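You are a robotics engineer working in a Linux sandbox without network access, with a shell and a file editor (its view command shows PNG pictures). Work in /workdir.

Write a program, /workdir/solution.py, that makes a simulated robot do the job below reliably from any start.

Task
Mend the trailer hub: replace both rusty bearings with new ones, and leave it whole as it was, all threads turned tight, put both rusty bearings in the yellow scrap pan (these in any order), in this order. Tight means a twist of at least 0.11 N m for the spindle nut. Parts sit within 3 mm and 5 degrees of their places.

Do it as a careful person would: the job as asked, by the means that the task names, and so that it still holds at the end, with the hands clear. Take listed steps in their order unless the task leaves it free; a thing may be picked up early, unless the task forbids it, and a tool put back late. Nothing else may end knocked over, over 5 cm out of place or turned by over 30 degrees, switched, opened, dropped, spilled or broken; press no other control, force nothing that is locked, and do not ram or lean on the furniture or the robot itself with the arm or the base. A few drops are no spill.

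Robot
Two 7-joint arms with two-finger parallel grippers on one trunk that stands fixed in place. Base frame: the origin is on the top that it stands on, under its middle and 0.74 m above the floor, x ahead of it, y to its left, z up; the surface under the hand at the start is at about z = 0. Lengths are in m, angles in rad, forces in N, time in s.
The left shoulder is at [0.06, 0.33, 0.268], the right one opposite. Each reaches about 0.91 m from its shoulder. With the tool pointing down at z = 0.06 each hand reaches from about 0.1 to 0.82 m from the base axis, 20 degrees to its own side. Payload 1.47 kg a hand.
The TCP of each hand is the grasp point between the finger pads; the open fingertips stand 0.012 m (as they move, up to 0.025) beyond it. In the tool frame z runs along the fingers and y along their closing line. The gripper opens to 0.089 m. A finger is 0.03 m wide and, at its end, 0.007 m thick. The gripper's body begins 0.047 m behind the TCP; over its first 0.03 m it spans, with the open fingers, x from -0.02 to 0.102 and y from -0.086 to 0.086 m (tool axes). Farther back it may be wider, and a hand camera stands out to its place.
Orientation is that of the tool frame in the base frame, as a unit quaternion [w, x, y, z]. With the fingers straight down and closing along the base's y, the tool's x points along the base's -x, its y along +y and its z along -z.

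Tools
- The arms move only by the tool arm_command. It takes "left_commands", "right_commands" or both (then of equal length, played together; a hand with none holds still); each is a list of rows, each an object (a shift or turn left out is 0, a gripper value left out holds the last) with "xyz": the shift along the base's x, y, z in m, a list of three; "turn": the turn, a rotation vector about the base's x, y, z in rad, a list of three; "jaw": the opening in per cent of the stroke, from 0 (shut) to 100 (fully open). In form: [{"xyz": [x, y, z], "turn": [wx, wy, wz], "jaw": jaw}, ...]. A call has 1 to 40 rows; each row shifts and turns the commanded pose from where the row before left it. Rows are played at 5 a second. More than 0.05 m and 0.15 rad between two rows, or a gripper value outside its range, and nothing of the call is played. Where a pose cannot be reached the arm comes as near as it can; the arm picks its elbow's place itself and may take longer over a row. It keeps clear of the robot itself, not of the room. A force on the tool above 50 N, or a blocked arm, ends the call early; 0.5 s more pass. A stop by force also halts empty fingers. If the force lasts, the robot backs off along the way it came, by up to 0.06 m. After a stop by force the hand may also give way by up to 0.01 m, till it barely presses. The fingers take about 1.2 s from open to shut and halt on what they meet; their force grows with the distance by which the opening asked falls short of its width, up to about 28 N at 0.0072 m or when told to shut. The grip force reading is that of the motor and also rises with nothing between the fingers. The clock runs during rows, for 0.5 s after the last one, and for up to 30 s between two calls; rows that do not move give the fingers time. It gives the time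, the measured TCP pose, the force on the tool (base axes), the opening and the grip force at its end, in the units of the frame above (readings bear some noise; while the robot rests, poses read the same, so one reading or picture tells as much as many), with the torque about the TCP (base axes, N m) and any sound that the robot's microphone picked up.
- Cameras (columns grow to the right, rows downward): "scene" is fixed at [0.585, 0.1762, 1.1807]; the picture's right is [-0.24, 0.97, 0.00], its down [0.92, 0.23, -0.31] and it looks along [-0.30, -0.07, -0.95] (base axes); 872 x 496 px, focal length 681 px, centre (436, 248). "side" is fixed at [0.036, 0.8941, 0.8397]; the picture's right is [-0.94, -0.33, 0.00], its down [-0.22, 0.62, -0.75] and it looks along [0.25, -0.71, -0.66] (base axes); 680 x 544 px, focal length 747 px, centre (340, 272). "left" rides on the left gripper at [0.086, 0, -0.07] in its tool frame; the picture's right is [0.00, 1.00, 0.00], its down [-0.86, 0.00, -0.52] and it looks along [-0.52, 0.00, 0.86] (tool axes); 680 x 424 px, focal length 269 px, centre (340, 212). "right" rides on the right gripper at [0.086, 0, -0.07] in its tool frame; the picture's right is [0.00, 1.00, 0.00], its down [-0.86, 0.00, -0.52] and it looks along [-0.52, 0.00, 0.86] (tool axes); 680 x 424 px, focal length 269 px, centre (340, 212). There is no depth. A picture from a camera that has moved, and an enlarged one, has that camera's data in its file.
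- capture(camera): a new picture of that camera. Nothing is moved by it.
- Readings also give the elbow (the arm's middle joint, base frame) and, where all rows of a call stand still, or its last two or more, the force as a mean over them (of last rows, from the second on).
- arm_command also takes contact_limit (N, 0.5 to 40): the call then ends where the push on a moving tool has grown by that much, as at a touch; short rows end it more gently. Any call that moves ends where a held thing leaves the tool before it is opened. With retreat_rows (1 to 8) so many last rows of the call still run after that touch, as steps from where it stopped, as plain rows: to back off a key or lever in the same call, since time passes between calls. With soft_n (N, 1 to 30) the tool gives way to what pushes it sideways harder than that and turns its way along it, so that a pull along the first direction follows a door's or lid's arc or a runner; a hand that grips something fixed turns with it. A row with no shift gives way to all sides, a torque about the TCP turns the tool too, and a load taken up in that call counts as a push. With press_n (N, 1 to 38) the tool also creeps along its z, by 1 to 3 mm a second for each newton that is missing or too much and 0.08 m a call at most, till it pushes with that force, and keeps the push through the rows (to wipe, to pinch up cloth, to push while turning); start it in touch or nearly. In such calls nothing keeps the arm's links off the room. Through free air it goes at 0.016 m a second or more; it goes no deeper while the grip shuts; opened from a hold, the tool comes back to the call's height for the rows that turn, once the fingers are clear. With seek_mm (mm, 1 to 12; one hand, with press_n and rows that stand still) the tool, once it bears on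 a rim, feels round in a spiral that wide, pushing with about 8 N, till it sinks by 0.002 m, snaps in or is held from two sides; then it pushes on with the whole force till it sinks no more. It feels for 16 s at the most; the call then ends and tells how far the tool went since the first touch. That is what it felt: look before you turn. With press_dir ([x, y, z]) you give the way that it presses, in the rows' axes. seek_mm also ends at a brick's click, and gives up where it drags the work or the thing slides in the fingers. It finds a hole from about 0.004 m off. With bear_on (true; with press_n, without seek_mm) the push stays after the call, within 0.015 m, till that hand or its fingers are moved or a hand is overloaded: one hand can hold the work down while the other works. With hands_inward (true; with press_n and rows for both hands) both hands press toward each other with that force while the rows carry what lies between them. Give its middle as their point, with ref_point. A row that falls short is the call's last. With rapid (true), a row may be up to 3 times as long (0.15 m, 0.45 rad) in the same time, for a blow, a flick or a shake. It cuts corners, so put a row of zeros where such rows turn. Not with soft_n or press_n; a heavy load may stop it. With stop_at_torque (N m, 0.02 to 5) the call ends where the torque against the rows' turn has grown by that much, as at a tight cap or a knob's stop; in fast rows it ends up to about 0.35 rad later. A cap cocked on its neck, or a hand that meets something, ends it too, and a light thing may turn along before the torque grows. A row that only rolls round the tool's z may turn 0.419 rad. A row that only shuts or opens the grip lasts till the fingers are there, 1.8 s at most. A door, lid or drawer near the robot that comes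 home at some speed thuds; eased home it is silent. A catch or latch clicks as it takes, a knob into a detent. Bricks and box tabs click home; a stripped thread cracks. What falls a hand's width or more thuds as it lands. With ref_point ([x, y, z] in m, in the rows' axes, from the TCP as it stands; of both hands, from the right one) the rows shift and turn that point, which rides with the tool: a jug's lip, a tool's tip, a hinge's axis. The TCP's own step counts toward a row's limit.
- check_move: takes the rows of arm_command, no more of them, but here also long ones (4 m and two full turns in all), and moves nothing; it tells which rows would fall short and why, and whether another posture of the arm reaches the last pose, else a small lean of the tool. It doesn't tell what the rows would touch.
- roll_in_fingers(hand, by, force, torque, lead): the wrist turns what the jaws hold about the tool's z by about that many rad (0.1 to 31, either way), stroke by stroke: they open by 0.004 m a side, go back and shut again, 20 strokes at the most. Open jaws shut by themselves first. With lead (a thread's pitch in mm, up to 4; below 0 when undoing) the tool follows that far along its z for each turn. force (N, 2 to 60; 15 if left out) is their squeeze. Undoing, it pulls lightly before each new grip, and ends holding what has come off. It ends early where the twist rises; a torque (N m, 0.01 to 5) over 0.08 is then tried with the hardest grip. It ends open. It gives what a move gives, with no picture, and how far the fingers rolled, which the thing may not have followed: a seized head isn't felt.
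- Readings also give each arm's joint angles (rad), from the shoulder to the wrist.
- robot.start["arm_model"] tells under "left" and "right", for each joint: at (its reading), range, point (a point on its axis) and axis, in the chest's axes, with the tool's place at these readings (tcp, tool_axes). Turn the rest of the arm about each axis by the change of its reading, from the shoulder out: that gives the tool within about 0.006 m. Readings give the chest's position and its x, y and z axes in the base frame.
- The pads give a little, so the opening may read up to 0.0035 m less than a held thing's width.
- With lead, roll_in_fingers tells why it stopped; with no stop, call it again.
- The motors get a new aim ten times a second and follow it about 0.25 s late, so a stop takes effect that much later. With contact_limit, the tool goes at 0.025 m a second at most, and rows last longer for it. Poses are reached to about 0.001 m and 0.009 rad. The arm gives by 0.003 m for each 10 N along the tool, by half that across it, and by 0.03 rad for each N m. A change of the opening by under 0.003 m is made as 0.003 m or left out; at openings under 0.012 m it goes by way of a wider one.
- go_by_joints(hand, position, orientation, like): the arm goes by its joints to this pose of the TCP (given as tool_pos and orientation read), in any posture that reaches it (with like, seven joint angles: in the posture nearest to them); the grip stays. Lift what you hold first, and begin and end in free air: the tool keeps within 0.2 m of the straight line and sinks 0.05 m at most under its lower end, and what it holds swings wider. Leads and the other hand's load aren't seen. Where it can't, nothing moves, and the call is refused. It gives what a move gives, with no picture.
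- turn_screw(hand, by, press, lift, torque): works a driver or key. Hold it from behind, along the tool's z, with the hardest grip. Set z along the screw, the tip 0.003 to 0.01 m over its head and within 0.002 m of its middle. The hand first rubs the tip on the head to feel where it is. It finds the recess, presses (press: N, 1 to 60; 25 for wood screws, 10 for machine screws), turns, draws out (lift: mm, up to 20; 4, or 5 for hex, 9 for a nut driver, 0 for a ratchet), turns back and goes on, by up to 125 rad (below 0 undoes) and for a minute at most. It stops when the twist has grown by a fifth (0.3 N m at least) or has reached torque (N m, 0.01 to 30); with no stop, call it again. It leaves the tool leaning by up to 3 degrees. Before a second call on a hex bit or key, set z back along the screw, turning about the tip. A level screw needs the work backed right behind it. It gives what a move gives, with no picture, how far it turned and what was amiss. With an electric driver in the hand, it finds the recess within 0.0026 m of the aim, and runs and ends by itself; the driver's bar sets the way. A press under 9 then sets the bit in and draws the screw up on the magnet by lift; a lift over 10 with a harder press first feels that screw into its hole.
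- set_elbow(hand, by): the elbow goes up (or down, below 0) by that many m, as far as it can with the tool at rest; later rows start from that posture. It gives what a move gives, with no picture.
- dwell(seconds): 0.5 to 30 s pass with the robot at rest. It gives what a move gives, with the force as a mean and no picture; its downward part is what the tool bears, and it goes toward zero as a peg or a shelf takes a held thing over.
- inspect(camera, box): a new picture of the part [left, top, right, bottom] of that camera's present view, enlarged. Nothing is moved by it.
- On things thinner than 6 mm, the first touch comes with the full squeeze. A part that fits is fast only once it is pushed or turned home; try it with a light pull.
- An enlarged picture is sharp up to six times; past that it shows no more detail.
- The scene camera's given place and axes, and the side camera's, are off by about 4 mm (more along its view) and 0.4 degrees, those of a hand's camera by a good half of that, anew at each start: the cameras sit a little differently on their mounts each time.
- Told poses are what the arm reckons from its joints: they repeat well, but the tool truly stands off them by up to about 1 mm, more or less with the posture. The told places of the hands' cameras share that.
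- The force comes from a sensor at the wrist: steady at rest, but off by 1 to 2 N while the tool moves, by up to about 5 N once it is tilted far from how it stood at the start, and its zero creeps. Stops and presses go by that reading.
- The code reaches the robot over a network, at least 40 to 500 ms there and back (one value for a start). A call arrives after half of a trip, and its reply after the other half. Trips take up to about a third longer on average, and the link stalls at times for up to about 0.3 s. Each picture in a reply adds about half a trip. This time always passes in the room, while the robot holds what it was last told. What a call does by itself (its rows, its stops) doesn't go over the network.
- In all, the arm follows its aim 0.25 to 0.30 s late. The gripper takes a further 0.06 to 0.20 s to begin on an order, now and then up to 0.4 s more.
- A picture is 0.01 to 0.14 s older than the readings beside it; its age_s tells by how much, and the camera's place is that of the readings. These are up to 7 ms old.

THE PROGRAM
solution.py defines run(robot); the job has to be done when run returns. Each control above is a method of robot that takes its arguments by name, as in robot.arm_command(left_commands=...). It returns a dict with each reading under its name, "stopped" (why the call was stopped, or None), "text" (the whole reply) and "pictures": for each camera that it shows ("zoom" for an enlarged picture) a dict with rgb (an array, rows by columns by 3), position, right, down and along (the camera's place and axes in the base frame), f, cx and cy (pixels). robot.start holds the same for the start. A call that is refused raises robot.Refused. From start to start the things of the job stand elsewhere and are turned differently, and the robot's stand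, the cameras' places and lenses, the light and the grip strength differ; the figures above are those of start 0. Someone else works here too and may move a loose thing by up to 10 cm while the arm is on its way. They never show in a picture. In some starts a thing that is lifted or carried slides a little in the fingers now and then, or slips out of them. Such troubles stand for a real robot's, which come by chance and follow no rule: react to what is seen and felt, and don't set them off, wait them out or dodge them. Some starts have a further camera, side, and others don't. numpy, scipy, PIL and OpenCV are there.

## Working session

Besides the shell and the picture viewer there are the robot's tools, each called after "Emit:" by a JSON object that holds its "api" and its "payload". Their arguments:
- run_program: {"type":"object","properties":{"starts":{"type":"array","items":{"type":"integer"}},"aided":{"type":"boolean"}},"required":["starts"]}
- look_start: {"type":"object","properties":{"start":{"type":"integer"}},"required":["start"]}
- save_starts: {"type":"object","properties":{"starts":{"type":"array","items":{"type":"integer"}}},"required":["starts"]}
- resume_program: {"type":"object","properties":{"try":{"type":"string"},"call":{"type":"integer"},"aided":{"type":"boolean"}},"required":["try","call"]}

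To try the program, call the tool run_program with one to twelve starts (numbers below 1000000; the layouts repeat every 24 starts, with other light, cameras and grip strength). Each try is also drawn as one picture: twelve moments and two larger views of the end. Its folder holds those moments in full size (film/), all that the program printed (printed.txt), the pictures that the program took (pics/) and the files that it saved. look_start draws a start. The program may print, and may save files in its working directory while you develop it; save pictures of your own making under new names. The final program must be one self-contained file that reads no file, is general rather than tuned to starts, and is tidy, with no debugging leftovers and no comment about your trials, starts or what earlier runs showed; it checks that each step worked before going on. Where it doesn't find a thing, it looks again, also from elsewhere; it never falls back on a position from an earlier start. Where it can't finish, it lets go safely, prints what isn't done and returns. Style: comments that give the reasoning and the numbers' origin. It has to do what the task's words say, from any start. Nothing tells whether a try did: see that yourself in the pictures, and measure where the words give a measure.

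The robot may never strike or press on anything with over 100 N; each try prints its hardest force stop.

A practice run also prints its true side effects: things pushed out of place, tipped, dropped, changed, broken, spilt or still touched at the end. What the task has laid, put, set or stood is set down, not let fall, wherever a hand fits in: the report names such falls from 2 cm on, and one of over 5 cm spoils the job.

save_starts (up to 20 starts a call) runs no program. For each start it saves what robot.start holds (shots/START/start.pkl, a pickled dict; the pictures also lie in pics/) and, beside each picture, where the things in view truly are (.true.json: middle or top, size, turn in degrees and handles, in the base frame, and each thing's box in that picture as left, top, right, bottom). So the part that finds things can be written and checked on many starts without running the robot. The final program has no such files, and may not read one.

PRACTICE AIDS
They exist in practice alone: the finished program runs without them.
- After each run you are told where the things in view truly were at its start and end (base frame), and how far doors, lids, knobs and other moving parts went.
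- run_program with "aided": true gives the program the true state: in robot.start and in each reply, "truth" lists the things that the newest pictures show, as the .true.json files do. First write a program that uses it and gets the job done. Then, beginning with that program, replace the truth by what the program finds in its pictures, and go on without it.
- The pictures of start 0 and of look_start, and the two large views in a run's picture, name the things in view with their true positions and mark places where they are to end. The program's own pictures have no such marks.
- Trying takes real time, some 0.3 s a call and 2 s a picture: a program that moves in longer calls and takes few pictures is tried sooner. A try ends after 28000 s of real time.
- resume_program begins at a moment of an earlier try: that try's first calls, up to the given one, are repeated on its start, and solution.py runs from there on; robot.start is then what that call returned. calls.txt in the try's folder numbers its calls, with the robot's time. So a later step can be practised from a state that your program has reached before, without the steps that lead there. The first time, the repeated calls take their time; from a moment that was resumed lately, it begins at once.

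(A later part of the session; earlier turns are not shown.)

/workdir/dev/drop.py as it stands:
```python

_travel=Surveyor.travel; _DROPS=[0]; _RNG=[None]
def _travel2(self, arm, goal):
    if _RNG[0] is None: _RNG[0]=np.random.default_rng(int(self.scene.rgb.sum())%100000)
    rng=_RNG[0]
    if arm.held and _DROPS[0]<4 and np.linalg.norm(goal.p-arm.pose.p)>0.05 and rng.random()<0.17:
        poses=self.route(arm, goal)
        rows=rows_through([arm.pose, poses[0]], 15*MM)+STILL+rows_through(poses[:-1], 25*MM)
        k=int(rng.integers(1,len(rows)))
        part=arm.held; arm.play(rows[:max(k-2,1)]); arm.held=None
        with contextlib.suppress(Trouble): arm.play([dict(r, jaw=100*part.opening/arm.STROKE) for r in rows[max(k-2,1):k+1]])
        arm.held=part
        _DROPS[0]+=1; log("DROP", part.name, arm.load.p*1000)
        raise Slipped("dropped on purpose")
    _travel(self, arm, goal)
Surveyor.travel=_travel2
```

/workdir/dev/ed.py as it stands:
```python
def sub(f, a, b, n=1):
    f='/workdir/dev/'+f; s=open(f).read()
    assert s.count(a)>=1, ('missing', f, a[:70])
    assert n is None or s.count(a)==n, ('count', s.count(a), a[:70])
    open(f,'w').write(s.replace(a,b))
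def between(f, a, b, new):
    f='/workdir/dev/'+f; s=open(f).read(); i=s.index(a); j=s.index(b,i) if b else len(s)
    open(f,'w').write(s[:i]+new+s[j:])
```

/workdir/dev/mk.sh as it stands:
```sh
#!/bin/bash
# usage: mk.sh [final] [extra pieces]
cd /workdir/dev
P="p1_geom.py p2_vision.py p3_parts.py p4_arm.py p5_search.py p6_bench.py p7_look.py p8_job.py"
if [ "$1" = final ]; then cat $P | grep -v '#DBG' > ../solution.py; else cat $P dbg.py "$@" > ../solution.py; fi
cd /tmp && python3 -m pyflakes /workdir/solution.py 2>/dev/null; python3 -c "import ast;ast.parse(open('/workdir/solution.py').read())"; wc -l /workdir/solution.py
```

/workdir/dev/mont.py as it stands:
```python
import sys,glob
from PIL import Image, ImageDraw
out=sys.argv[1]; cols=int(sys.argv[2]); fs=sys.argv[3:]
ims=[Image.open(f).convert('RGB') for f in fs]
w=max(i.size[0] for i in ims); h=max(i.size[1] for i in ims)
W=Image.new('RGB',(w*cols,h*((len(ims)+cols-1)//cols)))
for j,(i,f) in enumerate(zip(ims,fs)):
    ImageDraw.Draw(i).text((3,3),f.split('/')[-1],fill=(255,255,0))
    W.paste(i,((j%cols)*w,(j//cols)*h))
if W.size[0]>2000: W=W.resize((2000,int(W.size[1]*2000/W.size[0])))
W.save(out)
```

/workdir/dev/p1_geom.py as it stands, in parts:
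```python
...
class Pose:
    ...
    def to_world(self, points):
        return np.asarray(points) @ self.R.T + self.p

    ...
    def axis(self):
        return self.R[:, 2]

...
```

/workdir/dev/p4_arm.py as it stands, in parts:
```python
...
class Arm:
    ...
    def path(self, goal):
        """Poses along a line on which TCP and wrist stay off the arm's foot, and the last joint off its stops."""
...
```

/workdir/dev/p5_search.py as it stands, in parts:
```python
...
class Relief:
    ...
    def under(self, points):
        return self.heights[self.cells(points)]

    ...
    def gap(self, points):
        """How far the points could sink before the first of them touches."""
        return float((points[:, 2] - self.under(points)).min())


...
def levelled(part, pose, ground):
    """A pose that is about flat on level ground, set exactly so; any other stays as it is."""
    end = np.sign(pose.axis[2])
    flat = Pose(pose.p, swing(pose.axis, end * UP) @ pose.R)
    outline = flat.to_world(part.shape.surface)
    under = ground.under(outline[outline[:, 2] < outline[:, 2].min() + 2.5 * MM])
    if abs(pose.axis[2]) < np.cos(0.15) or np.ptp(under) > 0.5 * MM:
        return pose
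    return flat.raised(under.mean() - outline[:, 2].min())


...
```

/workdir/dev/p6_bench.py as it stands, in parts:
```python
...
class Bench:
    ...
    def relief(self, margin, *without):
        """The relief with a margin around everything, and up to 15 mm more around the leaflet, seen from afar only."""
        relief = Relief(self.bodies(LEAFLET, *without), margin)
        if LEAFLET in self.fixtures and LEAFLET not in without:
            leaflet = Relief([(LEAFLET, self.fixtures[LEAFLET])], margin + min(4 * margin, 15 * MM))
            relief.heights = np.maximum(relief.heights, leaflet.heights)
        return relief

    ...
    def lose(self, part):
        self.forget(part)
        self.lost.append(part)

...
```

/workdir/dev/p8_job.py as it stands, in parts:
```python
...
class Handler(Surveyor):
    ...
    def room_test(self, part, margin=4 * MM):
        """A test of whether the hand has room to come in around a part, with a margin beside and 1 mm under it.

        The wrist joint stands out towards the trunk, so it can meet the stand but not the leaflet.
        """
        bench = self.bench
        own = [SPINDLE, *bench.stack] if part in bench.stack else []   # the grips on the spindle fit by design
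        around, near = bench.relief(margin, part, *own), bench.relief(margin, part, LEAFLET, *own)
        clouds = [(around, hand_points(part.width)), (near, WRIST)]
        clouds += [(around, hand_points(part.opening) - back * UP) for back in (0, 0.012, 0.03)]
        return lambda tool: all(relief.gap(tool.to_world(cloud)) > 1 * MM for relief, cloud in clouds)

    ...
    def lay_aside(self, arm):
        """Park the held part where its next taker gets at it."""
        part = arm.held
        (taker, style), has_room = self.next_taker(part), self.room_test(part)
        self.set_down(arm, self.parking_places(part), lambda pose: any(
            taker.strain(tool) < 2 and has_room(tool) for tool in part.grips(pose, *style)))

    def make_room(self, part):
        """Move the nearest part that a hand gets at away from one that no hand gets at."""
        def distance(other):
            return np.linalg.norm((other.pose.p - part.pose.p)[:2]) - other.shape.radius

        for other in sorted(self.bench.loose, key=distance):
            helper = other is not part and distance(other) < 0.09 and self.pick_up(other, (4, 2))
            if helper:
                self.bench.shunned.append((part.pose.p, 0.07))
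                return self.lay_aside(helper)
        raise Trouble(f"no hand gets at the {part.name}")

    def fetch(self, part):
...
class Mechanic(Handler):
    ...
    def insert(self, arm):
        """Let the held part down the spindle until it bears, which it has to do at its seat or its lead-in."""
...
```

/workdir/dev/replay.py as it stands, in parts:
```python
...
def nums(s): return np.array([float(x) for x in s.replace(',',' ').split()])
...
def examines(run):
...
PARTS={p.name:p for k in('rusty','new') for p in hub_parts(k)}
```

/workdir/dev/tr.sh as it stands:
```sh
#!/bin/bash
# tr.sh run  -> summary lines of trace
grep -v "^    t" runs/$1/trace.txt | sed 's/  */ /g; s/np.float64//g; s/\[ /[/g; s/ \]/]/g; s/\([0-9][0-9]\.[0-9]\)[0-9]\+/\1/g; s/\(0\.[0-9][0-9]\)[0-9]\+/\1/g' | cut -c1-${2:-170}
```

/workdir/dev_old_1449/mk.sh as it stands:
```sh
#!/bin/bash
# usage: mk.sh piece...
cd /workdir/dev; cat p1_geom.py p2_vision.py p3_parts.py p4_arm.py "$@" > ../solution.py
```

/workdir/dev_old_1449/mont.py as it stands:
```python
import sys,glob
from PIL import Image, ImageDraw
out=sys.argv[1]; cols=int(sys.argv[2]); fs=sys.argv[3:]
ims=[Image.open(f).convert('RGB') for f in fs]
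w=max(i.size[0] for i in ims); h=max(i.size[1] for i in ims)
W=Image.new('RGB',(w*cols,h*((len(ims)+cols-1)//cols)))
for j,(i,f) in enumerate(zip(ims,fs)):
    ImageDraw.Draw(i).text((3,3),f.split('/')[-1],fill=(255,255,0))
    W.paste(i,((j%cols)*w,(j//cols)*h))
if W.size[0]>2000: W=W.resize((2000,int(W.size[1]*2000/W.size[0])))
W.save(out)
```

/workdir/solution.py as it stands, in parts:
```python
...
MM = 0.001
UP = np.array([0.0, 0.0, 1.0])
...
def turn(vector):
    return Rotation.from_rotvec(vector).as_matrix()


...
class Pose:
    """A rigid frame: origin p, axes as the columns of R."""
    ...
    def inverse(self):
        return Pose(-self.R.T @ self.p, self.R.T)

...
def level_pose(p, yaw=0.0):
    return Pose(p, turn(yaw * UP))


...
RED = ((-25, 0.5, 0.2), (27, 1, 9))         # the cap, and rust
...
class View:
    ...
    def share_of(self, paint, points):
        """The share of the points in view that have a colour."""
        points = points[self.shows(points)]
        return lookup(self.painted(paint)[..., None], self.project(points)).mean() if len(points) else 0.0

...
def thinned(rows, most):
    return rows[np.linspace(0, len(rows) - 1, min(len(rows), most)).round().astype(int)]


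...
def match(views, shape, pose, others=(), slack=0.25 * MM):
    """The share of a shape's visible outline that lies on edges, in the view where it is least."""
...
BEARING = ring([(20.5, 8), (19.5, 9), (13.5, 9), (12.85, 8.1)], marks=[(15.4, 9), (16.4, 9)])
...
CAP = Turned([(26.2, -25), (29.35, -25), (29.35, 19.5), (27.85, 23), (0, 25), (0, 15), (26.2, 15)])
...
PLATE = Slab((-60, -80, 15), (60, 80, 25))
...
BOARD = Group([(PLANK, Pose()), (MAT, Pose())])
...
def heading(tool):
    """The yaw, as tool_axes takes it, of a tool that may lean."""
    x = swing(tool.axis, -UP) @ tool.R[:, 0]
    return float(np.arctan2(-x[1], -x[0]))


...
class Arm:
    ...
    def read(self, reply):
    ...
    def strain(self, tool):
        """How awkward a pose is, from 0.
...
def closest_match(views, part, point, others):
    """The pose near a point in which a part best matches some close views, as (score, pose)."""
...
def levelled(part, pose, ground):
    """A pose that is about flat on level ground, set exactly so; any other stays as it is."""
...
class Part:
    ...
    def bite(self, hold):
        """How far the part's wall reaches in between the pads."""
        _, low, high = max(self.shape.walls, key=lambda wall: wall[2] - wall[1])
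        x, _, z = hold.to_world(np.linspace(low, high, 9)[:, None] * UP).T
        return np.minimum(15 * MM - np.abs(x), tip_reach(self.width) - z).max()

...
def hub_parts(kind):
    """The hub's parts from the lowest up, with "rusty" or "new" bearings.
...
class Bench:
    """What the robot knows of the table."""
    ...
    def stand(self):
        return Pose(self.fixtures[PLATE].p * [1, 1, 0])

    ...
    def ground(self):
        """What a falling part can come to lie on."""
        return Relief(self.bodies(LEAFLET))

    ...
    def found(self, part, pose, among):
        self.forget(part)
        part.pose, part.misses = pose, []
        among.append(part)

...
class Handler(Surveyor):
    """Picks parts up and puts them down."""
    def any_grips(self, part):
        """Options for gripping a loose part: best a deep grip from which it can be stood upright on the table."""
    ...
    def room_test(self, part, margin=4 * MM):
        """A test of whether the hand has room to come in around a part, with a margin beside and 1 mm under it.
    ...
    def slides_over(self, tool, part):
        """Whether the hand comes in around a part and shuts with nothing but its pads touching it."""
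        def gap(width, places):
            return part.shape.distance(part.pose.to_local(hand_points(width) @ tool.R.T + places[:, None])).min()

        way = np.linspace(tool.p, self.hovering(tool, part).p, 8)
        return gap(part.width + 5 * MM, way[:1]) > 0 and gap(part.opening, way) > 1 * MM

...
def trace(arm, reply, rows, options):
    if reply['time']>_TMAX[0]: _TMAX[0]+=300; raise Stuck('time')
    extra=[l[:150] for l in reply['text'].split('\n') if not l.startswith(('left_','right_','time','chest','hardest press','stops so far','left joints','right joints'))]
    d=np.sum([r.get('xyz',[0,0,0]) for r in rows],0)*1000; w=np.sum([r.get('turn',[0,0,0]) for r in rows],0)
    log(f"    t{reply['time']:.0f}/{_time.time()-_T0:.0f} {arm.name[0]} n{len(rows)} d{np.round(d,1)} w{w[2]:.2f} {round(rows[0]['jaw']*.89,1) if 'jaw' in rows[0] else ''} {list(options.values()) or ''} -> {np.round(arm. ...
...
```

```bash
cd /workdir; grep 'EXAMINED washer' runs/039_start112/trace.txt | tail -1; grep -e CALIB runs/039_start112/trace.txt; cat > /tmp/t32.py <<'EOF'
import os,time,pickle,glob; os.chdir('/tmp')
exec(open('/workdir/solution.py').read()); exec(open('/workdir/dev/tools.py').read()); exec(open('/workdir/dev/replay.py').read())
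class A(Arm):
    def __init__(s,side):
        s.name='left' if side>0 else 'right'; s.side=side; s.foot=np.array([0.06,0.33*side]); s.posts=np.array([s.foot,s.foot*[1,-1],(0,0)])
H=Handler.__new__(Handler); H.bench=b=Bench(); H.arms=[A(1),A(-1)]; H.fitter=H.arms[0]
for l in open('/workdir/runs/039_start112/trace.txt'):
    m=re.match(r'FIXTURE (\w+) \[(.*?)\] (\S+)',l)
    if m: b.fixtures[globals()[m[1]]]=level_pose(nums(m[2]),float(m[3]))
    m=re.match(r'CALIBRATED right \[(.*?)\] (\S+)',l)
    if m: b.fixtures[BOARD]=level_pose(nums(m[1])*[MM,MM,0],float(m[2]))
    m=re.match(r'STAND \[(.*?)\]',l)
    if m: b.fixtures[PLATE].p[:2]=nums(m[1])*MM
for p in hub_parts('new')[:4]: b.found(p,level_pose(b.stand.p+p.seat*UP),b.stack)
part=PARTS['washer']; pose=levelled(part,level_pose((.2538,.1527,.0172)),b.ground()); print(pose.p, b.stand.p, b.fixtures[BOARD].p)
b.found(part,pose,b.loose)
opts=H.any_grips(part); print(len(opts))
for margin in (4,2,0):
    f=H.room_test(part,margin*MM); arm=A(1)
    ok=[(c+arm.strain(T),T) for c,T in opts if f(T)]; n=len(ok)
    ok=list(itertools.islice((o for o in sorted(ok,key=lambda o:o[0]) if H.slides_over(o[1],part)),3))
    print('  margin',margin,n,[(round(c,2),'yaw %.2f tilt %.2f'%(heading(T),np.pi-T.tilt),'bite %.1f'%(1000*part.bite(T.inverse()@pose))) for c,T in ok])
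EOF
python3 /tmp/t32.py
```

```text
EXAMINED washer [243.372 152.485  25.   ] [253.829 152.731  17.275] tilt 0.008 score 0.8 rust 0.0
CALIBRATED right [279.481  -3.701   0.024] 0.001 [ 3.386 -0.906  1.364  1.956  5.09   1.149] 0.7388336062431335
CALIBRATED left [238.585 250.29    0.   ] 0.002 [ 0.781  1.1    0.554 -1.329 -3.132 -2.242] 0.6265009045600891
[0.2538 0.1527 0.0172] [0.2377 0.2515 0.    ] [ 0.2795 -0.0037  0.    ]
3360
  margin 4 0 []
  margin 2 0 []
  margin 0 0 []
```

```bash
cd /workdir; python3 - <<'EOF'
import sys; sys.path.insert(0,'/workdir/dev')
from ed import *
sub('p5_search.py','''    if abs(pose.axis[2]) < np.cos(0.15) or np.ptp(under) > 0.5 * MM:''','''    under = under[under < outline[:, 2].min() + 5 * MM]    # what is higher stands beside it
    if abs(pose.axis[2]) < np.cos(0.15) or not len(under) or np.ptp(under) > 0.5 * MM:''')
sub('p8_job.py','''with a margin beside and 1 mm under it.''','''with a margin beside and up to 1 mm under it.''')
sub('p8_job.py','''        return lambda tool: all(relief.gap(tool.to_world(cloud)) > 1 * MM for relief, cloud in clouds)''',
'''        return lambda tool: all(relief.gap(tool.to_world(cloud)) > min(margin, 1 * MM) for relief, cloud in clouds)''')
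sub('p8_job.py','''                return self.lay_aside(helper)
        raise Trouble''','''                return self.lay_aside(helper)
        self.bench.lose(part)    # so that it is measured anew
        raise Trouble''')
EOF
dev/mk.sh drop.py; python3 /tmp/t32.py
```

```text
2108 /workdir/solution.py
[0.2538 0.1527 0.018 ] [0.2377 0.2515 0.    ] [ 0.2795 -0.0037  0.    ]
3360
  margin 4 0 []
  margin 2 2 [(np.float64(0.92), 'yaw 1.57 tilt 0.00', 'bite 4.3'), (np.float64(1.16), 'yaw 1.57 tilt 0.00', 'bite 4.3')]
  margin 0 2 [(np.float64(0.92), 'yaw 1.57 tilt 0.00', 'bite 4.3'), (np.float64(1.16), 'yaw 1.57 tilt 0.00', 'bite 4.3')]
```

Emit:
{"api": "run_program", "payload": {"starts": [112,113,114,115,116,117,118,119,120,121,122,123], "aided": true}}

```text
start 112: the program ran to its end; ended at 2017 s after 950 calls; force stops 0; side effects: none; picture: runs/040_start112/film.png
truly, at the start (base frame, m): new blue bearing middle [0.199, 0.071, 0.026], turned 155.0 degrees; new blue bearing middle [0.293, -0.223, 0.024], turned -139.0 degrees; hub body middle [0.24, 0.25, 0.1], turned -90.0 degrees; dust cap middle [0.24, 0.25, 0.144], turned -90.0 degrees; yellow scrap pan inside top [0.54, -0.27, 0.004], turned -90.0 degrees; hub leaflet middle [0.559, 0.217, 0.133], turned -95.0 degrees; axle stand middle [0.24, 0.25, 0.085], turned -90.0 degrees; hub board middle [0.28, 0.0, 0.009], turned -90.0 degrees
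truly, at the end (base frame, m): new blue bearing middle [0.238, 0.249, 0.076], turned 63.0 degrees; new blue bearing middle [0.238, 0.25, 0.128], turned -110.0 degrees; hub body middle [0.239, 0.25, 0.1], turned -91.0 degrees; thrust washer middle [0.238, 0.25, 0.14], turned -80.0 degrees; spindle nut middle [0.238, 0.25, 0.15], turned -9.0 degrees; dust cap middle [0.239, 0.25, 0.144], turned -60.0 degrees; rusty bearing middle [0.545, -0.294, 0.013], turned -165.0 degrees; rusty bearing middle [0.541, -0.238, 0.013], turned 151.0 degrees; yellow scrap pan inside top [0.54, -0.27, 0.004], turned -90.0 degrees
Trouble: the spacer does not go down to its seat.
Trouble: dropped on purpose.
The hub is mended and both rusty bearings are in the pan.

start 113: the program ran to its end; ended at 2060 s after 1073 calls; force stops 0; side effects: none; picture: runs/040_start113/film.png
truly, at the start (base frame, m): new blue bearing middle [0.258, -0.318, 0.024], turned -63.0 degrees; new blue bearing middle [0.235, -0.098, 0.026], turned 69.0 degrees; hub body middle [0.24, 0.25, 0.1], turned -90.0 degrees; dust cap middle [0.24, 0.25, 0.144], turned -90.0 degrees; yellow scrap pan inside top [0.54, -0.27, 0.004], turned -90.0 degrees; hub leaflet middle [0.529, 0.22, 0.133], turned -94.0 degrees; axle stand middle [0.24, 0.25, 0.085], turned -90.0 degrees; hub board middle [0.28, 0.0, 0.009], turned -90.0 degrees; yellow scrap pan middle [0.54, -0.27, 0.014], turned -90.0 degrees
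truly, at the end (base frame, m): new blue bearing middle [0.242, 0.248, 0.128], turned -46.0 degrees; hub body middle [0.242, 0.248, 0.1], turned 179.0 degrees; thrust washer middle [0.242, 0.249, 0.14], turned -40.0 degrees; spindle nut middle [0.242, 0.249, 0.151], turned -118.0 degrees; dust cap middle [0.242, 0.248, 0.144], turned -75.0 degrees; rusty bearing middle [0.539, -0.292, 0.013], turned -119.0 degrees; rusty bearing middle [0.54, -0.237, 0.013], turned -74.0 degrees; yellow scrap pan inside top [0.54, -0.27, 0.004], turned -90.0 degrees
Trouble: the spacer left the fingers.
Trouble: the hub body left the fingers.
Trouble: dropped on purpose.
Trouble: dropped on purpose.
Trouble: the rusty outer bearing left the fingers.
The hub is mended and both rusty bearings are in the pan.

start 114: the program ran to its end; ended at 2082 s after 1111 calls; force stops 0; side effects: none; picture: runs/040_start114/film.png
truly, at the start (base frame, m): new blue bearing middle [0.161, 0.005, 0.02], turned 64.0 degrees; new blue bearing middle [0.254, -0.168, 0.024], turned -143.0 degrees; hub body middle [0.24, 0.35, 0.1], turned -90.0 degrees; dust cap middle [0.24, 0.35, 0.144], turned -90.0 degrees; yellow scrap pan inside top [0.54, -0.17, 0.004], turned -90.0 degrees; axle stand middle [0.24, 0.35, 0.085], turned -90.0 degrees; hub leaflet middle [0.518, 0.306, 0.133], turned -90.0 degrees; hub board middle [0.28, 0.1, 0.009], turned -90.0 degrees
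truly, at the end (base frame, m): new blue bearing middle [0.242, 0.351, 0.076], turned 93.0 degrees; new blue bearing middle [0.242, 0.351, 0.128], turned -90.0 degrees; hub body middle [0.242, 0.351, 0.1], turned -1.0 degrees; thrust washer middle [0.242, 0.35, 0.14], turned -48.0 degrees; spindle nut middle [0.242, 0.351, 0.15], turned 33.0 degrees; dust cap middle [0.242, 0.351, 0.144], turned -60.0 degrees; rusty bearing middle [0.539, -0.201, 0.013], turned 149.0 degrees; rusty bearing middle [0.54, -0.137, 0.013], turned -89.0 degrees; yellow scrap pan inside top [0.54, -0.17, 0.004], turned -90.0 degrees
Trouble: dropped on purpose.
Trouble: the rusty inner bearing left the fingers.
Trouble: dropped on purpose.
Trouble: dropped on purpose.
Trouble: dropped on purpose.
The hub is mended and both rusty bearings are in the pan.

start 115: the program ran to its end; ended at 1704 s after 913 calls; force stops 0; side effects: none; picture: runs/040_start115/film.png
truly, at the start (base frame, m): new blue bearing middle [0.236, -0.102, 0.026], turned 8.0 degrees; new blue bearing middle [0.335, -0.266, 0.024], turned 158.0 degrees; hub body middle [0.24, 0.25, 0.1], turned -90.0 degrees; dust cap middle [0.24, 0.25, 0.144], turned -90.0 degrees; yellow scrap pan inside top [0.54, -0.27, 0.004], turned -90.0 degrees; hub leaflet middle [0.53, 0.199, 0.133], turned -86.0 degrees; axle stand middle [0.24, 0.25, 0.085], turned -90.0 degrees; hub board middle [0.28, 0.0, 0.009], turned -90.0 degrees
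truly, at the end (base frame, m): new blue bearing middle [0.239, 0.25, 0.128], turned -174.0 degrees; hub body middle [0.24, 0.25, 0.1], turned -91.0 degrees; thrust washer middle [0.239, 0.25, 0.14], turned -80.0 degrees; spindle nut middle [0.24, 0.25, 0.15], turned -81.0 degrees; dust cap middle [0.24, 0.25, 0.144], turned -75.0 degrees; rusty bearing middle [0.542, -0.293, 0.013], turned -120.0 degrees; rusty bearing middle [0.542, -0.237, 0.013], turned -60.0 degrees; yellow scrap pan inside top [0.54, -0.27, 0.004], turned -90.0 degrees
Trouble: dropped on purpose.
Trouble: dropped on purpose.
The hub is mended and both rusty bearings are in the pan.

start 116: the program ran to its end; ended at 2040 s after 1032 calls; force stops 0; side effects: none; picture: runs/040_start116/film.png
truly, at the start (base frame, m): new blue bearing middle [0.302, -0.259, 0.024], turned 35.0 degrees; new blue bearing middle [0.159, -0.005, 0.018], turned -78.0 degrees; hub body middle [0.24, 0.25, 0.1], turned -90.0 degrees; dust cap middle [0.24, 0.25, 0.144], turned -90.0 degrees; yellow scrap pan inside top [0.54, -0.27, 0.004], turned -90.0 degrees; hub leaflet middle [0.543, 0.14, 0.133], turned -81.0 degrees; axle stand middle [0.24, 0.25, 0.085], turned -90.0 degrees; hub board middle [0.28, 0.0, 0.009], turned -90.0 degrees
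truly, at the end (base frame, m): new blue bearing middle [0.239, 0.251, 0.128], turned 92.0 degrees; new blue bearing middle [0.239, 0.251, 0.076], turned 164.0 degrees; hub body middle [0.239, 0.251, 0.1], turned -92.0 degrees; thrust washer middle [0.239, 0.25, 0.14], turned 72.0 degrees; spindle nut middle [0.24, 0.25, 0.15], turned 4.0 degrees; dust cap middle [0.239, 0.251, 0.144], turned -59.0 degrees; rusty bearing middle [0.542, -0.293, 0.013], turned -119.0 degrees; rusty bearing middle [0.544, -0.236, 0.013], turned -75.0 degrees; yellow scrap pan inside top [0.54, -0.27, 0.004], turned -90.0 degrees
Trouble: dropped on purpose.
Trouble: dropped on purpose.
Trouble: dropped on purpose.
Trouble: dropped on purpose.
The hub is mended and both rusty bearings are in the pan.

start 117: the program ran to its end; ended at 1640 s after 921 calls; force stops 0; side effects: none; picture: runs/040_start117/film.png
truly, at the start (base frame, m): new blue bearing middle [0.281, -0.267, 0.024], turned 157.0 degrees; new blue bearing middle [0.191, -0.085, 0.026], turned 126.0 degrees; hub body middle [0.24, 0.25, 0.1], turned -90.0 degrees; dust cap middle [0.24, 0.25, 0.144], turned -90.0 degrees; yellow scrap pan inside top [0.54, -0.27, 0.004], turned -90.0 degrees; hub leaflet middle [0.543, 0.193, 0.133], turned -79.0 degrees; axle stand middle [0.24, 0.25, 0.085], turned -90.0 degrees; hub board middle [0.28, 0.0, 0.009], turned -90.0 degrees
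truly, at the end (base frame, m): new blue bearing middle [0.242, 0.249, 0.128], turned -164.0 degrees; new blue bearing middle [0.242, 0.249, 0.076], turned 141.0 degrees; hub body middle [0.242, 0.249, 0.1], turned -90.0 degrees; thrust washer middle [0.241, 0.249, 0.14], turned -61.0 degrees; spindle nut middle [0.241, 0.249, 0.151], turned 71.0 degrees; dust cap middle [0.242, 0.249, 0.144], turned -56.0 degrees; rusty bearing middle [0.544, -0.293, 0.013], turned -118.0 degrees; rusty bearing middle [0.543, -0.236, 0.013], turned -45.0 degrees; yellow scrap pan inside top [0.54, -0.27, 0.004], turned -90.0 degrees
Trouble: dropped on purpose.
Trouble: the spindle nut left the fingers.
The hub is mended and both rusty bearings are in the pan.

start 118: the program ran to its end; ended at 1812 s after 932 calls; force stops 0; side effects: none; picture: runs/040_start118/film.png
truly, at the start (base frame, m): new blue bearing middle [0.158, -0.157, 0.018], turned 100.0 degrees; new blue bearing middle [0.295, -0.268, 0.024], turned 161.0 degrees; hub body middle [0.24, 0.25, 0.1], turned -90.0 degrees; dust cap middle [0.24, 0.25, 0.144], turned -90.0 degrees; yellow scrap pan inside top [0.54, -0.27, 0.004], turned -90.0 degrees; hub board middle [0.28, 0.0, 0.009], turned -90.0 degrees; axle stand middle [0.24, 0.25, 0.085], turned -90.0 degrees; hub leaflet middle [0.547, 0.179, 0.133], turned -96.0 degrees; yellow scrap pan middle [0.54, -0.27, 0.014], turned -90.0 degrees
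truly, at the end (base frame, m): new blue bearing middle [0.242, 0.251, 0.076], turned -99.0 degrees; new blue bearing middle [0.242, 0.25, 0.128], turned -156.0 degrees; hub body middle [0.243, 0.25, 0.1], turned -91.0 degrees; thrust washer middle [0.243, 0.251, 0.14], turned -4.0 degrees; spindle nut middle [0.242, 0.251, 0.15], turned -55.0 degrees; dust cap middle [0.243, 0.25, 0.144], turned -89.0 degrees; rusty bearing middle [0.54, -0.292, 0.013], turned 121.0 degrees; rusty bearing middle [0.54, -0.236, 0.013], turned -75.0 degrees; yellow scrap pan inside top [0.54, -0.27, 0.004], turned -90.0 degrees
Trouble: dropped on purpose.
The hub is mended and both rusty bearings are in the pan.

start 119: the program ran to its end; ended at 1974 s after 981 calls; force stops 0; side effects: rusty bearing was let fall 3 cm into its place; picture: runs/040_start119/film.png
truly, at the start (base frame, m): new blue bearing middle [0.236, -0.004, 0.026], turned -24.0 degrees; new blue bearing middle [0.205, -0.223, 0.024], turned -36.0 degrees; hub body middle [0.24, 0.25, 0.1], turned -90.0 degrees; dust cap middle [0.24, 0.25, 0.144], turned -90.0 degrees; yellow scrap pan inside top [0.54, -0.27, 0.004], turned -90.0 degrees; hub leaflet middle [0.561, 0.175, 0.133], turned -81.0 degrees; hub board middle [0.28, 0.0, 0.009], turned -90.0 degrees; axle stand middle [0.24, 0.25, 0.085], turned -90.0 degrees
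truly, at the end (base frame, m): new blue bearing middle [0.239, 0.249, 0.076], turned -116.0 degrees; new blue bearing middle [0.239, 0.249, 0.128], turned 23.0 degrees; hub body middle [0.24, 0.25, 0.1], turned -91.0 degrees; thrust washer middle [0.239, 0.249, 0.14], turned -64.0 degrees; spindle nut middle [0.239, 0.25, 0.15], turned -52.0 degrees; dust cap middle [0.24, 0.25, 0.144], turned -64.0 degrees; rusty bearing middle [0.509, -0.32, 0.024], turned -133.0 degrees; rusty bearing middle [0.543, -0.238, 0.013], turned -58.0 degrees; yellow scrap pan inside top [0.54, -0.27, 0.004], turned -90.0 degrees
Trouble: dropped on purpose.
Trouble: the spacer left the fingers.
Trouble: dropped on purpose.
The hub is mended and both rusty bearings are in the pan.

start 120: the program ran to its end; ended at 4512 s after 1271 calls; force stops 0; side effects: none; picture: runs/040_start120/film.png
truly, at the start (base frame, m): new blue bearing middle [0.226, 0.197, 0.026], turned -138.0 degrees; new blue bearing middle [0.308, -0.186, 0.024], turned 92.0 degrees; hub body middle [0.24, 0.35, 0.1], turned -90.0 degrees; dust cap middle [0.24, 0.35, 0.144], turned -90.0 degrees; yellow scrap pan inside top [0.54, -0.17, 0.004], turned -90.0 degrees; hub board middle [0.28, 0.1, 0.009], turned -90.0 degrees; hub leaflet middle [0.546, 0.211, 0.133], turned -100.0 degrees
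truly, at the end (base frame, m): new blue bearing middle [0.219, 0.212, 0.026], turned -132.0 degrees; new blue bearing middle [0.308, -0.186, 0.024], turned 92.0 degrees; brass spacer middle [0.24, 0.35, 0.102], turned -90.0 degrees; hub body middle [0.286, 0.172, 0.048], turned -172.0 degrees; thrust washer middle [0.257, -0.079, 0.018], turned -120.0 degrees; spindle nut middle [0.34, 0.135, 0.025], turned 85.0 degrees; dust cap middle [0.082, 0.013, 0.025], turned -68.0 degrees; rusty bearing middle [0.24, 0.35, 0.076], turned -90.0 degrees; rusty bearing middle [0.337, -0.08, 0.024], turned -121.0 degrees; yellow scrap pan inside top [0.54, -0.17, 0.004], turned -90.0 degrees
Trouble: dropped on purpose.
Trouble: dropped on purpose.
Trouble: the hub body is not to be found.
Trouble: the hub body is not to be found.
Trouble: the hub body is not to be found.
Trouble: the hub body is not to be found.
Giving up: time.
Not done: taking the hub body off; taking the spacer off; taking the rusty inner bearing off; fitting the new inner bearing; fitting the spacer; fitting the hub body; fitting the new outer bearing; fitting the washer; fitting the spindle nut; fitting the dust cap; putting the rusty inner bearing in the pan; putting the rusty outer bearing in the pan; a last look at the pan, with the hands drawn back

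start 121: the program ran to its end; ended at 2013 s after 1007 calls; force stops 0; side effects: none; picture: runs/040_start121/film.png
truly, at the start (base frame, m): new blue bearing middle [0.254, -0.175, 0.024], turned 45.0 degrees; new blue bearing middle [0.246, -0.062, 0.026], turned 108.0 degrees; hub body middle [0.24, 0.25, 0.1], turned -90.0 degrees; dust cap middle [0.24, 0.25, 0.144], turned -90.0 degrees; yellow scrap pan inside top [0.54, -0.27, 0.004], turned -90.0 degrees; hub board middle [0.28, 0.0, 0.009], turned -90.0 degrees; hub leaflet middle [0.532, 0.238, 0.133], turned -82.0 degrees; axle stand middle [0.24, 0.25, 0.085], turned -90.0 degrees; yellow scrap pan middle [0.54, -0.27, 0.014], turned -90.0 degrees
truly, at the end (base frame, m): new blue bearing middle [0.239, 0.25, 0.128], turned 87.0 degrees; new blue bearing middle [0.239, 0.251, 0.076], turned 107.0 degrees; hub body middle [0.238, 0.251, 0.1], turned 179.0 degrees; thrust washer middle [0.239, 0.251, 0.14], turned -107.0 degrees; spindle nut middle [0.239, 0.25, 0.15], turned -77.0 degrees; dust cap middle [0.238, 0.251, 0.144], turned -75.0 degrees; rusty bearing middle [0.55, -0.292, 0.013], turned -100.0 degrees; rusty bearing middle [0.541, -0.237, 0.013], turned -58.0 degrees; yellow scrap pan inside top [0.54, -0.27, 0.004], turned -90.0 degrees
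Trouble: dropped on purpose.
Trouble: the rusty inner bearing left the fingers.
Trouble: the spacer is not where it was.
Trouble: dropped on purpose.
Trouble: dropped on purpose.
The hub is mended and both rusty bearings are in the pan.

start 122: the program ran to its end; ended at 1728 s after 956 calls; force stops 0; side effects: none; picture: runs/040_start122/film.png
truly, at the start (base frame, m): new blue bearing middle [0.328, -0.108, 0.026], turned -158.0 degrees; new blue bearing middle [0.208, -0.092, 0.026], turned 151.0 degrees; hub body middle [0.24, 0.25, 0.1], turned -90.0 degrees; dust cap middle [0.24, 0.25, 0.144], turned -90.0 degrees; yellow scrap pan inside top [0.54, -0.27, 0.004], turned -90.0 degrees; hub board middle [0.28, 0.0, 0.009], turned -90.0 degrees; yellow scrap pan middle [0.54, -0.27, 0.014], turned -90.0 degrees
truly, at the end (base frame, m): new blue bearing middle [0.239, 0.251, 0.128], turned -129.0 degrees; new blue bearing middle [0.239, 0.251, 0.076], turned 76.0 degrees; hub body middle [0.239, 0.251, 0.1], turned -90.0 degrees; thrust washer middle [0.239, 0.251, 0.14], turned -57.0 degrees; spindle nut middle [0.239, 0.25, 0.151], turned 123.0 degrees; dust cap middle [0.239, 0.251, 0.144], turned -45.0 degrees; rusty bearing middle [0.546, -0.295, 0.013], turned 74.0 degrees; rusty bearing middle [0.542, -0.239, 0.013], turned -60.0 degrees; yellow scrap pan inside top [0.54, -0.27, 0.004], turned -90.0 degrees
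Trouble: dropped on purpose.
Trouble: dropped on purpose.
Trouble: dropped on purpose.
The hub is mended and both rusty bearings are in the pan.

start 123: the program ran to its end; ended at 2180 s after 1093 calls; force stops 0; side effects: none; picture: runs/040_start123/film.png
truly, at the start (base frame, m): new blue bearing middle [0.301, -0.25, 0.019], turned 41.0 degrees; new blue bearing middle [0.236, 0.12, 0.026], turned 89.0 degrees; hub body middle [0.24, 0.35, 0.1], turned -90.0 degrees; dust cap middle [0.24, 0.35, 0.144], turned -90.0 degrees; yellow scrap pan inside top [0.54, -0.17, 0.004], turned -90.0 degrees; hub leaflet middle [0.519, 0.245, 0.133], turned -93.0 degrees; hub board middle [0.28, 0.1, 0.009], turned -90.0 degrees; yellow scrap pan middle [0.54, -0.17, 0.014], turned -90.0 degrees
truly, at the end (base frame, m): new blue bearing middle [0.24, 0.35, 0.128], turned -139.0 degrees; new blue bearing middle [0.24, 0.35, 0.076], turned 163.0 degrees; hub body middle [0.24, 0.35, 0.1], turned -93.0 degrees; thrust washer middle [0.24, 0.35, 0.14], turned -35.0 degrees; spindle nut middle [0.24, 0.35, 0.15], turned -35.0 degrees; dust cap middle [0.24, 0.35, 0.144], turned -23.0 degrees; rusty bearing middle [0.542, -0.148, 0.013], turned 110.0 degrees; rusty bearing middle [0.543, -0.201, 0.013], turned -92.0 degrees; yellow scrap pan inside top [0.54, -0.17, 0.004], turned -90.0 degrees
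Trouble: the rusty outer bearing left the fingers.
Trouble: the spacer left the fingers.
Trouble: dropped on purpose.
Trouble: dropped on purpose.
Trouble: the rusty inner bearing is not where it was.
The hub is mended and both rusty bearings are in the pan.
```

```bash
cd /workdir; dev/tr.sh 040_start120 190 | grep -v -e REVIEW -e check -e CHOSE | awk '/DROP hub/{f=1} f' | head -24;  dev/tr.sh 040_start123 190 | grep -B7 -A9 'not where it was' | grep -v REVIEW; dev/tr.sh 040_start112 190 | grep -B8 -A2 'not go down'; cat > /tmp/t30.py <<'EOF'
import os,time,pickle; os.chdir('/tmp')
exec(open('/workdir/solution.py').read()); exec(open('/workdir/dev/tools.py').read()); exec(open('/workdir/dev/replay.py').read())
E=[e for e in examines('040_start120') if e['name']=='hub body' and np.linalg.norm(e['point'][:2]-[0.286,0.172])<0.06]
for e in E[:4]: print(e['point'],e['old'],e['truth'])
os.system('python3 /workdir/dev/mont.py /tmp/m.png 2 '+' '.join(f for e in E[:2] for f in e['files']))
EOF
python3 /tmp/t30.py
```

```text
DROP hub body [276.6 140.9 114.8]
TROUBLE dropped on purpose
 TRUTH new blue bearing (0.21, 0.21, 0.02) -132.0 0
 TRUTH hub body (0.28, 0.17, 0.04) -172.0 8
 TRUTH spindle nut (0.34, 0.13, 0.02) 85.0 0
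 TRUTH dust cap (0.09, 0.01, 0.03) -73.0 134
 TRUTH rusty bearing (0.24, 0.35, 0.07) -90.0 0
 TRUTH dust cap (0.08, 0.01, 0.02) -68.0 180
 JOINTS right [0.10 -0.68 0.4] [-1.408 -0.39 -0.03 1.932 -0.01 1.6 0.00]
EXAMINED dust cap [239.3 120.5 42.] [257.7 143.0 48.1] tilt 2.003 score 0.05 rust 0.0
 NEWCOMERS [[25.4 -450.0 25.]
 [88.2 21.5 25.]
 [219.1 253.3 25.]
 [295.4 190.1 25.]
 [267.9 255.9 25.]
 [283.8 295.4 25.]]
EXAMINED dust cap [295.4 190.1 25.] [285.5 173.3 43.3] tilt 2.894 score 0.32 rust 0.0
ON SPINDLE? hub body 0.02 0.45 100.0
STAND [240.1 350.6] 0.55 [('spacer', (102.0), 3.14, 0.9)]
EXAMINED hub body [276.6 140.9 101.7] [286.7 172.3 47.2] tilt 0.13 score 0.45 rust 0.0
 NEWCOMERS [[25.7 -449.6 25.]
 [88.1 21.5 25.]
 [221.9 658.1 25.]
 [315.0 208.5 25.]]
 CHOSE right [0.36 -0.15 0.10] yaw -2.62 tilt 0.0 cost 0.5
 CHOSE right [0.36 -0.15 0.10] yaw 2.09 tilt 0.0 cost 0.24
EXAMINED rusty inner bearing [361.9 -158.6 24.] [316.2 -154.8 25.3] tilt 0.03 score 0.66 rust 0.93
 CHOSE right [0.53 -0.17 0.14] yaw -2.62 tilt 0.0 cost 0.0
PAN [538.6 -173.1 -0.00] -3.141 0.60
 CHOSE right [0.31 -0.15 0.04] yaw -2.62 tilt 0.0 cost 0.0
CONFIRM rusty inner bearing [328.0 -150.0 23.9] [11.8 4.838 -0.03] 0.03
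TROUBLE the rusty inner bearing is not where it was
 TRUTH rusty bearing (0.25, -0.13, 0.02) 156.0 0
 CHOSE left [0.31 -0.15 0.10] yaw 2.09 tilt 0.0 cost 0.5
 CHOSE left [0.31 -0.15 0.10] yaw 0.52 tilt 0.0 cost 0.24
EXAMINED rusty inner bearing [316.2 -154.8 24.] [296.7 -122.6 34.7] tilt 1.004 score 0.08 rust 0.42
 NEWCOMERS [[27.1 -438.3 25.]
 [37.5 -309.3 25.]
 [42.4 258.1 25.]
 [109.0 89.2 25.]
STAND [237.5 250.3] 0.53 [('new inner bearing', (76.0), -1.57, 0.8)]
 ABSENT spacer 0.25 0.66
 CHOSE left [0.35 0.23 0.05] yaw 2.89 tilt 0.0 cost 0.0
CONFIRM spacer [358.3 236.1 31.7] [-0.08 -0.07 -0.09] 0.91
 CHOSE left [0.23 0.25 0.20] yaw 2.89 tilt 0.0 cost 0.77
HOLD spacer [-0.46 -0.22 -0.09] 0.83 tilt 0.0 at [237.8 250.8 187.4]
 TRUTH brass spacer (0.24, 0.25, 0.18) -90.0 0
SANK spacer True 3.0
TROUBLE the spacer does not go down to its seat
 TRUTH brass spacer (0.23, 0.24, 0.17) -90.0 0
 TRUTH rusty bearing (0.21, -0.18, 0.02) -119.0 0
[0.2767 0.1409 0.1018] (array([0.2867, 0.1723, 0.0473]), 0.139, 0.45) (array([0.286, 0.172, 0.048]), 8.0)
[0.315  0.2086 0.025 ] (array([0.2863, 0.1721, 0.0477]), 0.138, 0.38) (array([0.286, 0.172, 0.048]), 8.0)
[0.2767 0.1409 0.1018] (array([0.2867, 0.1722, 0.0474]), 0.139, 0.46) (array([0.286, 0.172, 0.048]), 8.0)
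[0.3153 0.2088 0.025 ] (array([0.2863, 0.1722, 0.0478]), 0.138, 0.39) (array([0.286, 0.172, 0.048]), 8.0)
```

View /tmp/m.png

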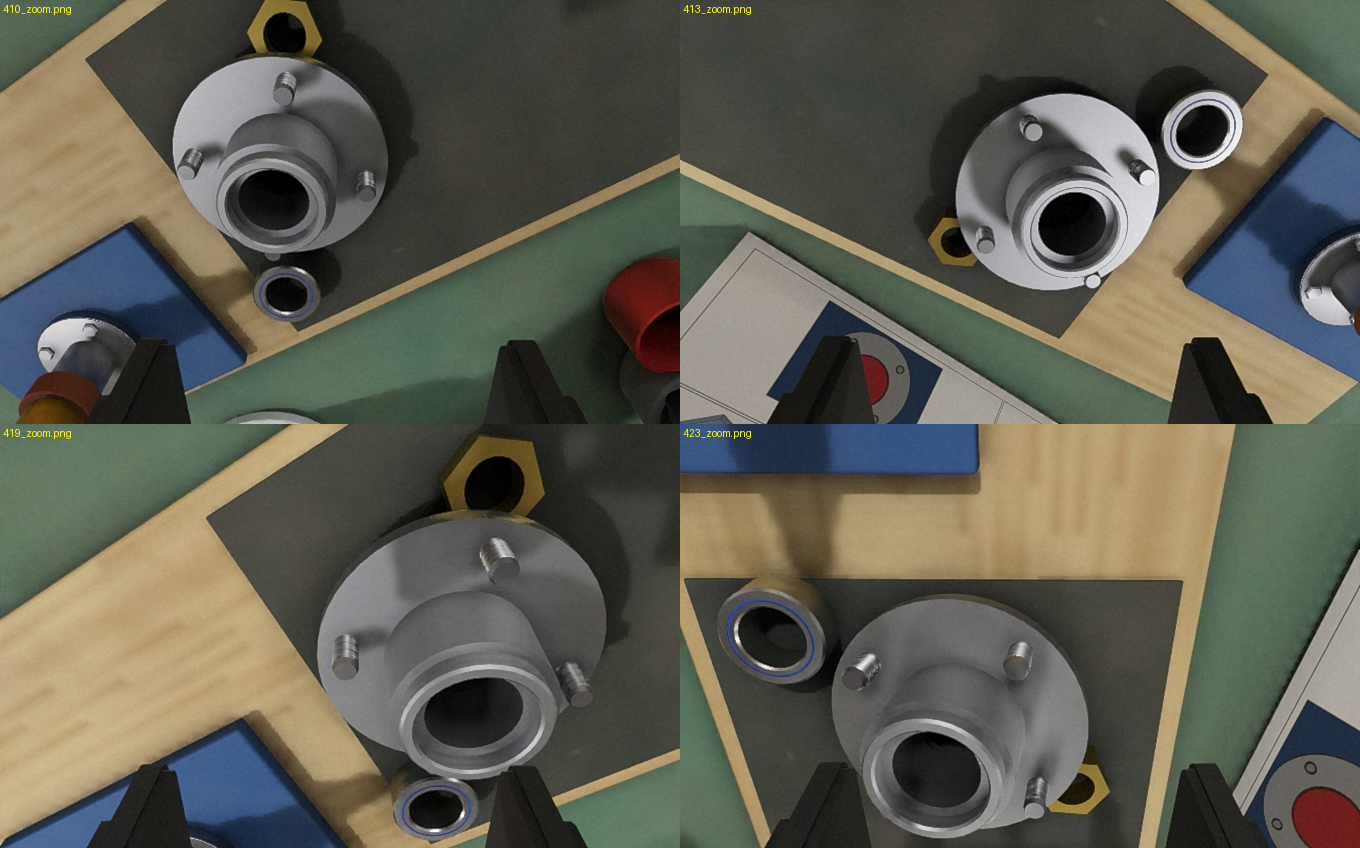

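```bash
cd /workdir; cat > /tmp/t33.py <<'EOF'
import os,time,pickle,glob; os.chdir('/tmp')
exec(open('/workdir/solution.py').read()); exec(open('/workdir/dev/tools.py').read()); exec(open('/workdir/dev/replay.py').read())
R={}
for r in sorted(glob.glob('/workdir/runs/04*')+glob.glob('/workdir/runs/039*')):
    r=os.path.basename(r)
    for e in examines(r):
        if e['old'][2]<0.3 or len(e['views'])<2: continue
        part=PARTS[e['name']]; p,tilt,_=e['old']
        if 0.2<tilt<2.85:
            if part.shape not in (CAP,BEARING): continue
            s,pose=closest_match(e['views'],part,e['point'],e['others'])
        else: pose=Pose(p,turn([np.pi*(tilt>2),0,0]))
        red=np.mean([v.share_of(RED,pose.to_world(thinned(part.shape.surface,400))) for v in e['views']])
        R.setdefault(e['name'].replace(' inner','').replace(' outer',''),[]).append(round(float(red),2))
for k,v in R.items(): print(k,sorted(v))
EOF
time python3 /tmp/t33.py 2>&1 | cut -c1-700
```

```text
new bearing [0.0, 0.0, 0.0, 0.0, 0.0, 0.0, 0.0, 0.0, 0.0, 0.0, 0.0, 0.0, 0.0, 0.0, 0.0, 0.0, 0.0, 0.0, 0.0, 0.0, 0.0, 0.0, 0.0, 0.0, 0.0, 0.0, 0.0, 0.0, 0.0, 0.0, 0.0, 0.0, 0.0, 0.0, 0.0, 0.0, 0.0, 0.0, 0.0, 0.0, 0.0, 0.0, 0.0, 0.0, 0.0, 0.0, 0.0, 0.0, 0.0, 0.0, 0.0, 0.0, 0.0, 0.0, 0.0, 0.0, 0.0, 0.0, 0.0, 0.0, 0.0, 0.0, 0.0, 0.0, 0.0, 0.0, 0.0, 0.0, 0.0, 0.0, 0.0, 0.0, 0.0, 0.0, 0.0, 0.0, 0.01, 0.03, 0.05, 0.06, 0.08, 0.82]
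rusty bearing [0.0, 0.72, 0.79, 0.82, 0.82, 0.82, 0.83, 0.84, 0.84, 0.84, 0.85, 0.86, 0.87, 0.87, 0.88, 0.91, 0.91, 0.93, 0.94, 0.96]
washer [0.0, 0.0, 0.0, 0.0, 0.0, 0.0]
spindle nut [0.0, 0.0, 0.0, 0.0, 0.0, 0.0, 0.0, 0.0, 0.0, 0.0]
spacer [0.0, 0.0, 0.0, 0.0, 0.0, 0.0, 0.0, 0.0, 0.01, 0.01, 0.02, 0.03, 0.04, 0.05, 0.05, 0.07]
hub body [0.0, 0.0, 0.0, 0.0, 0.0, 0.0, 0.0, 0.0, 0.0, 0.0, 0.0, 0.0, 0.0, 0.0, 0.0, 0.0]
dust cap [0.0, 0.88, 0.95, 0.96]
real	1m26.069s
user	2m1.907s
sys	0m0.510s
```

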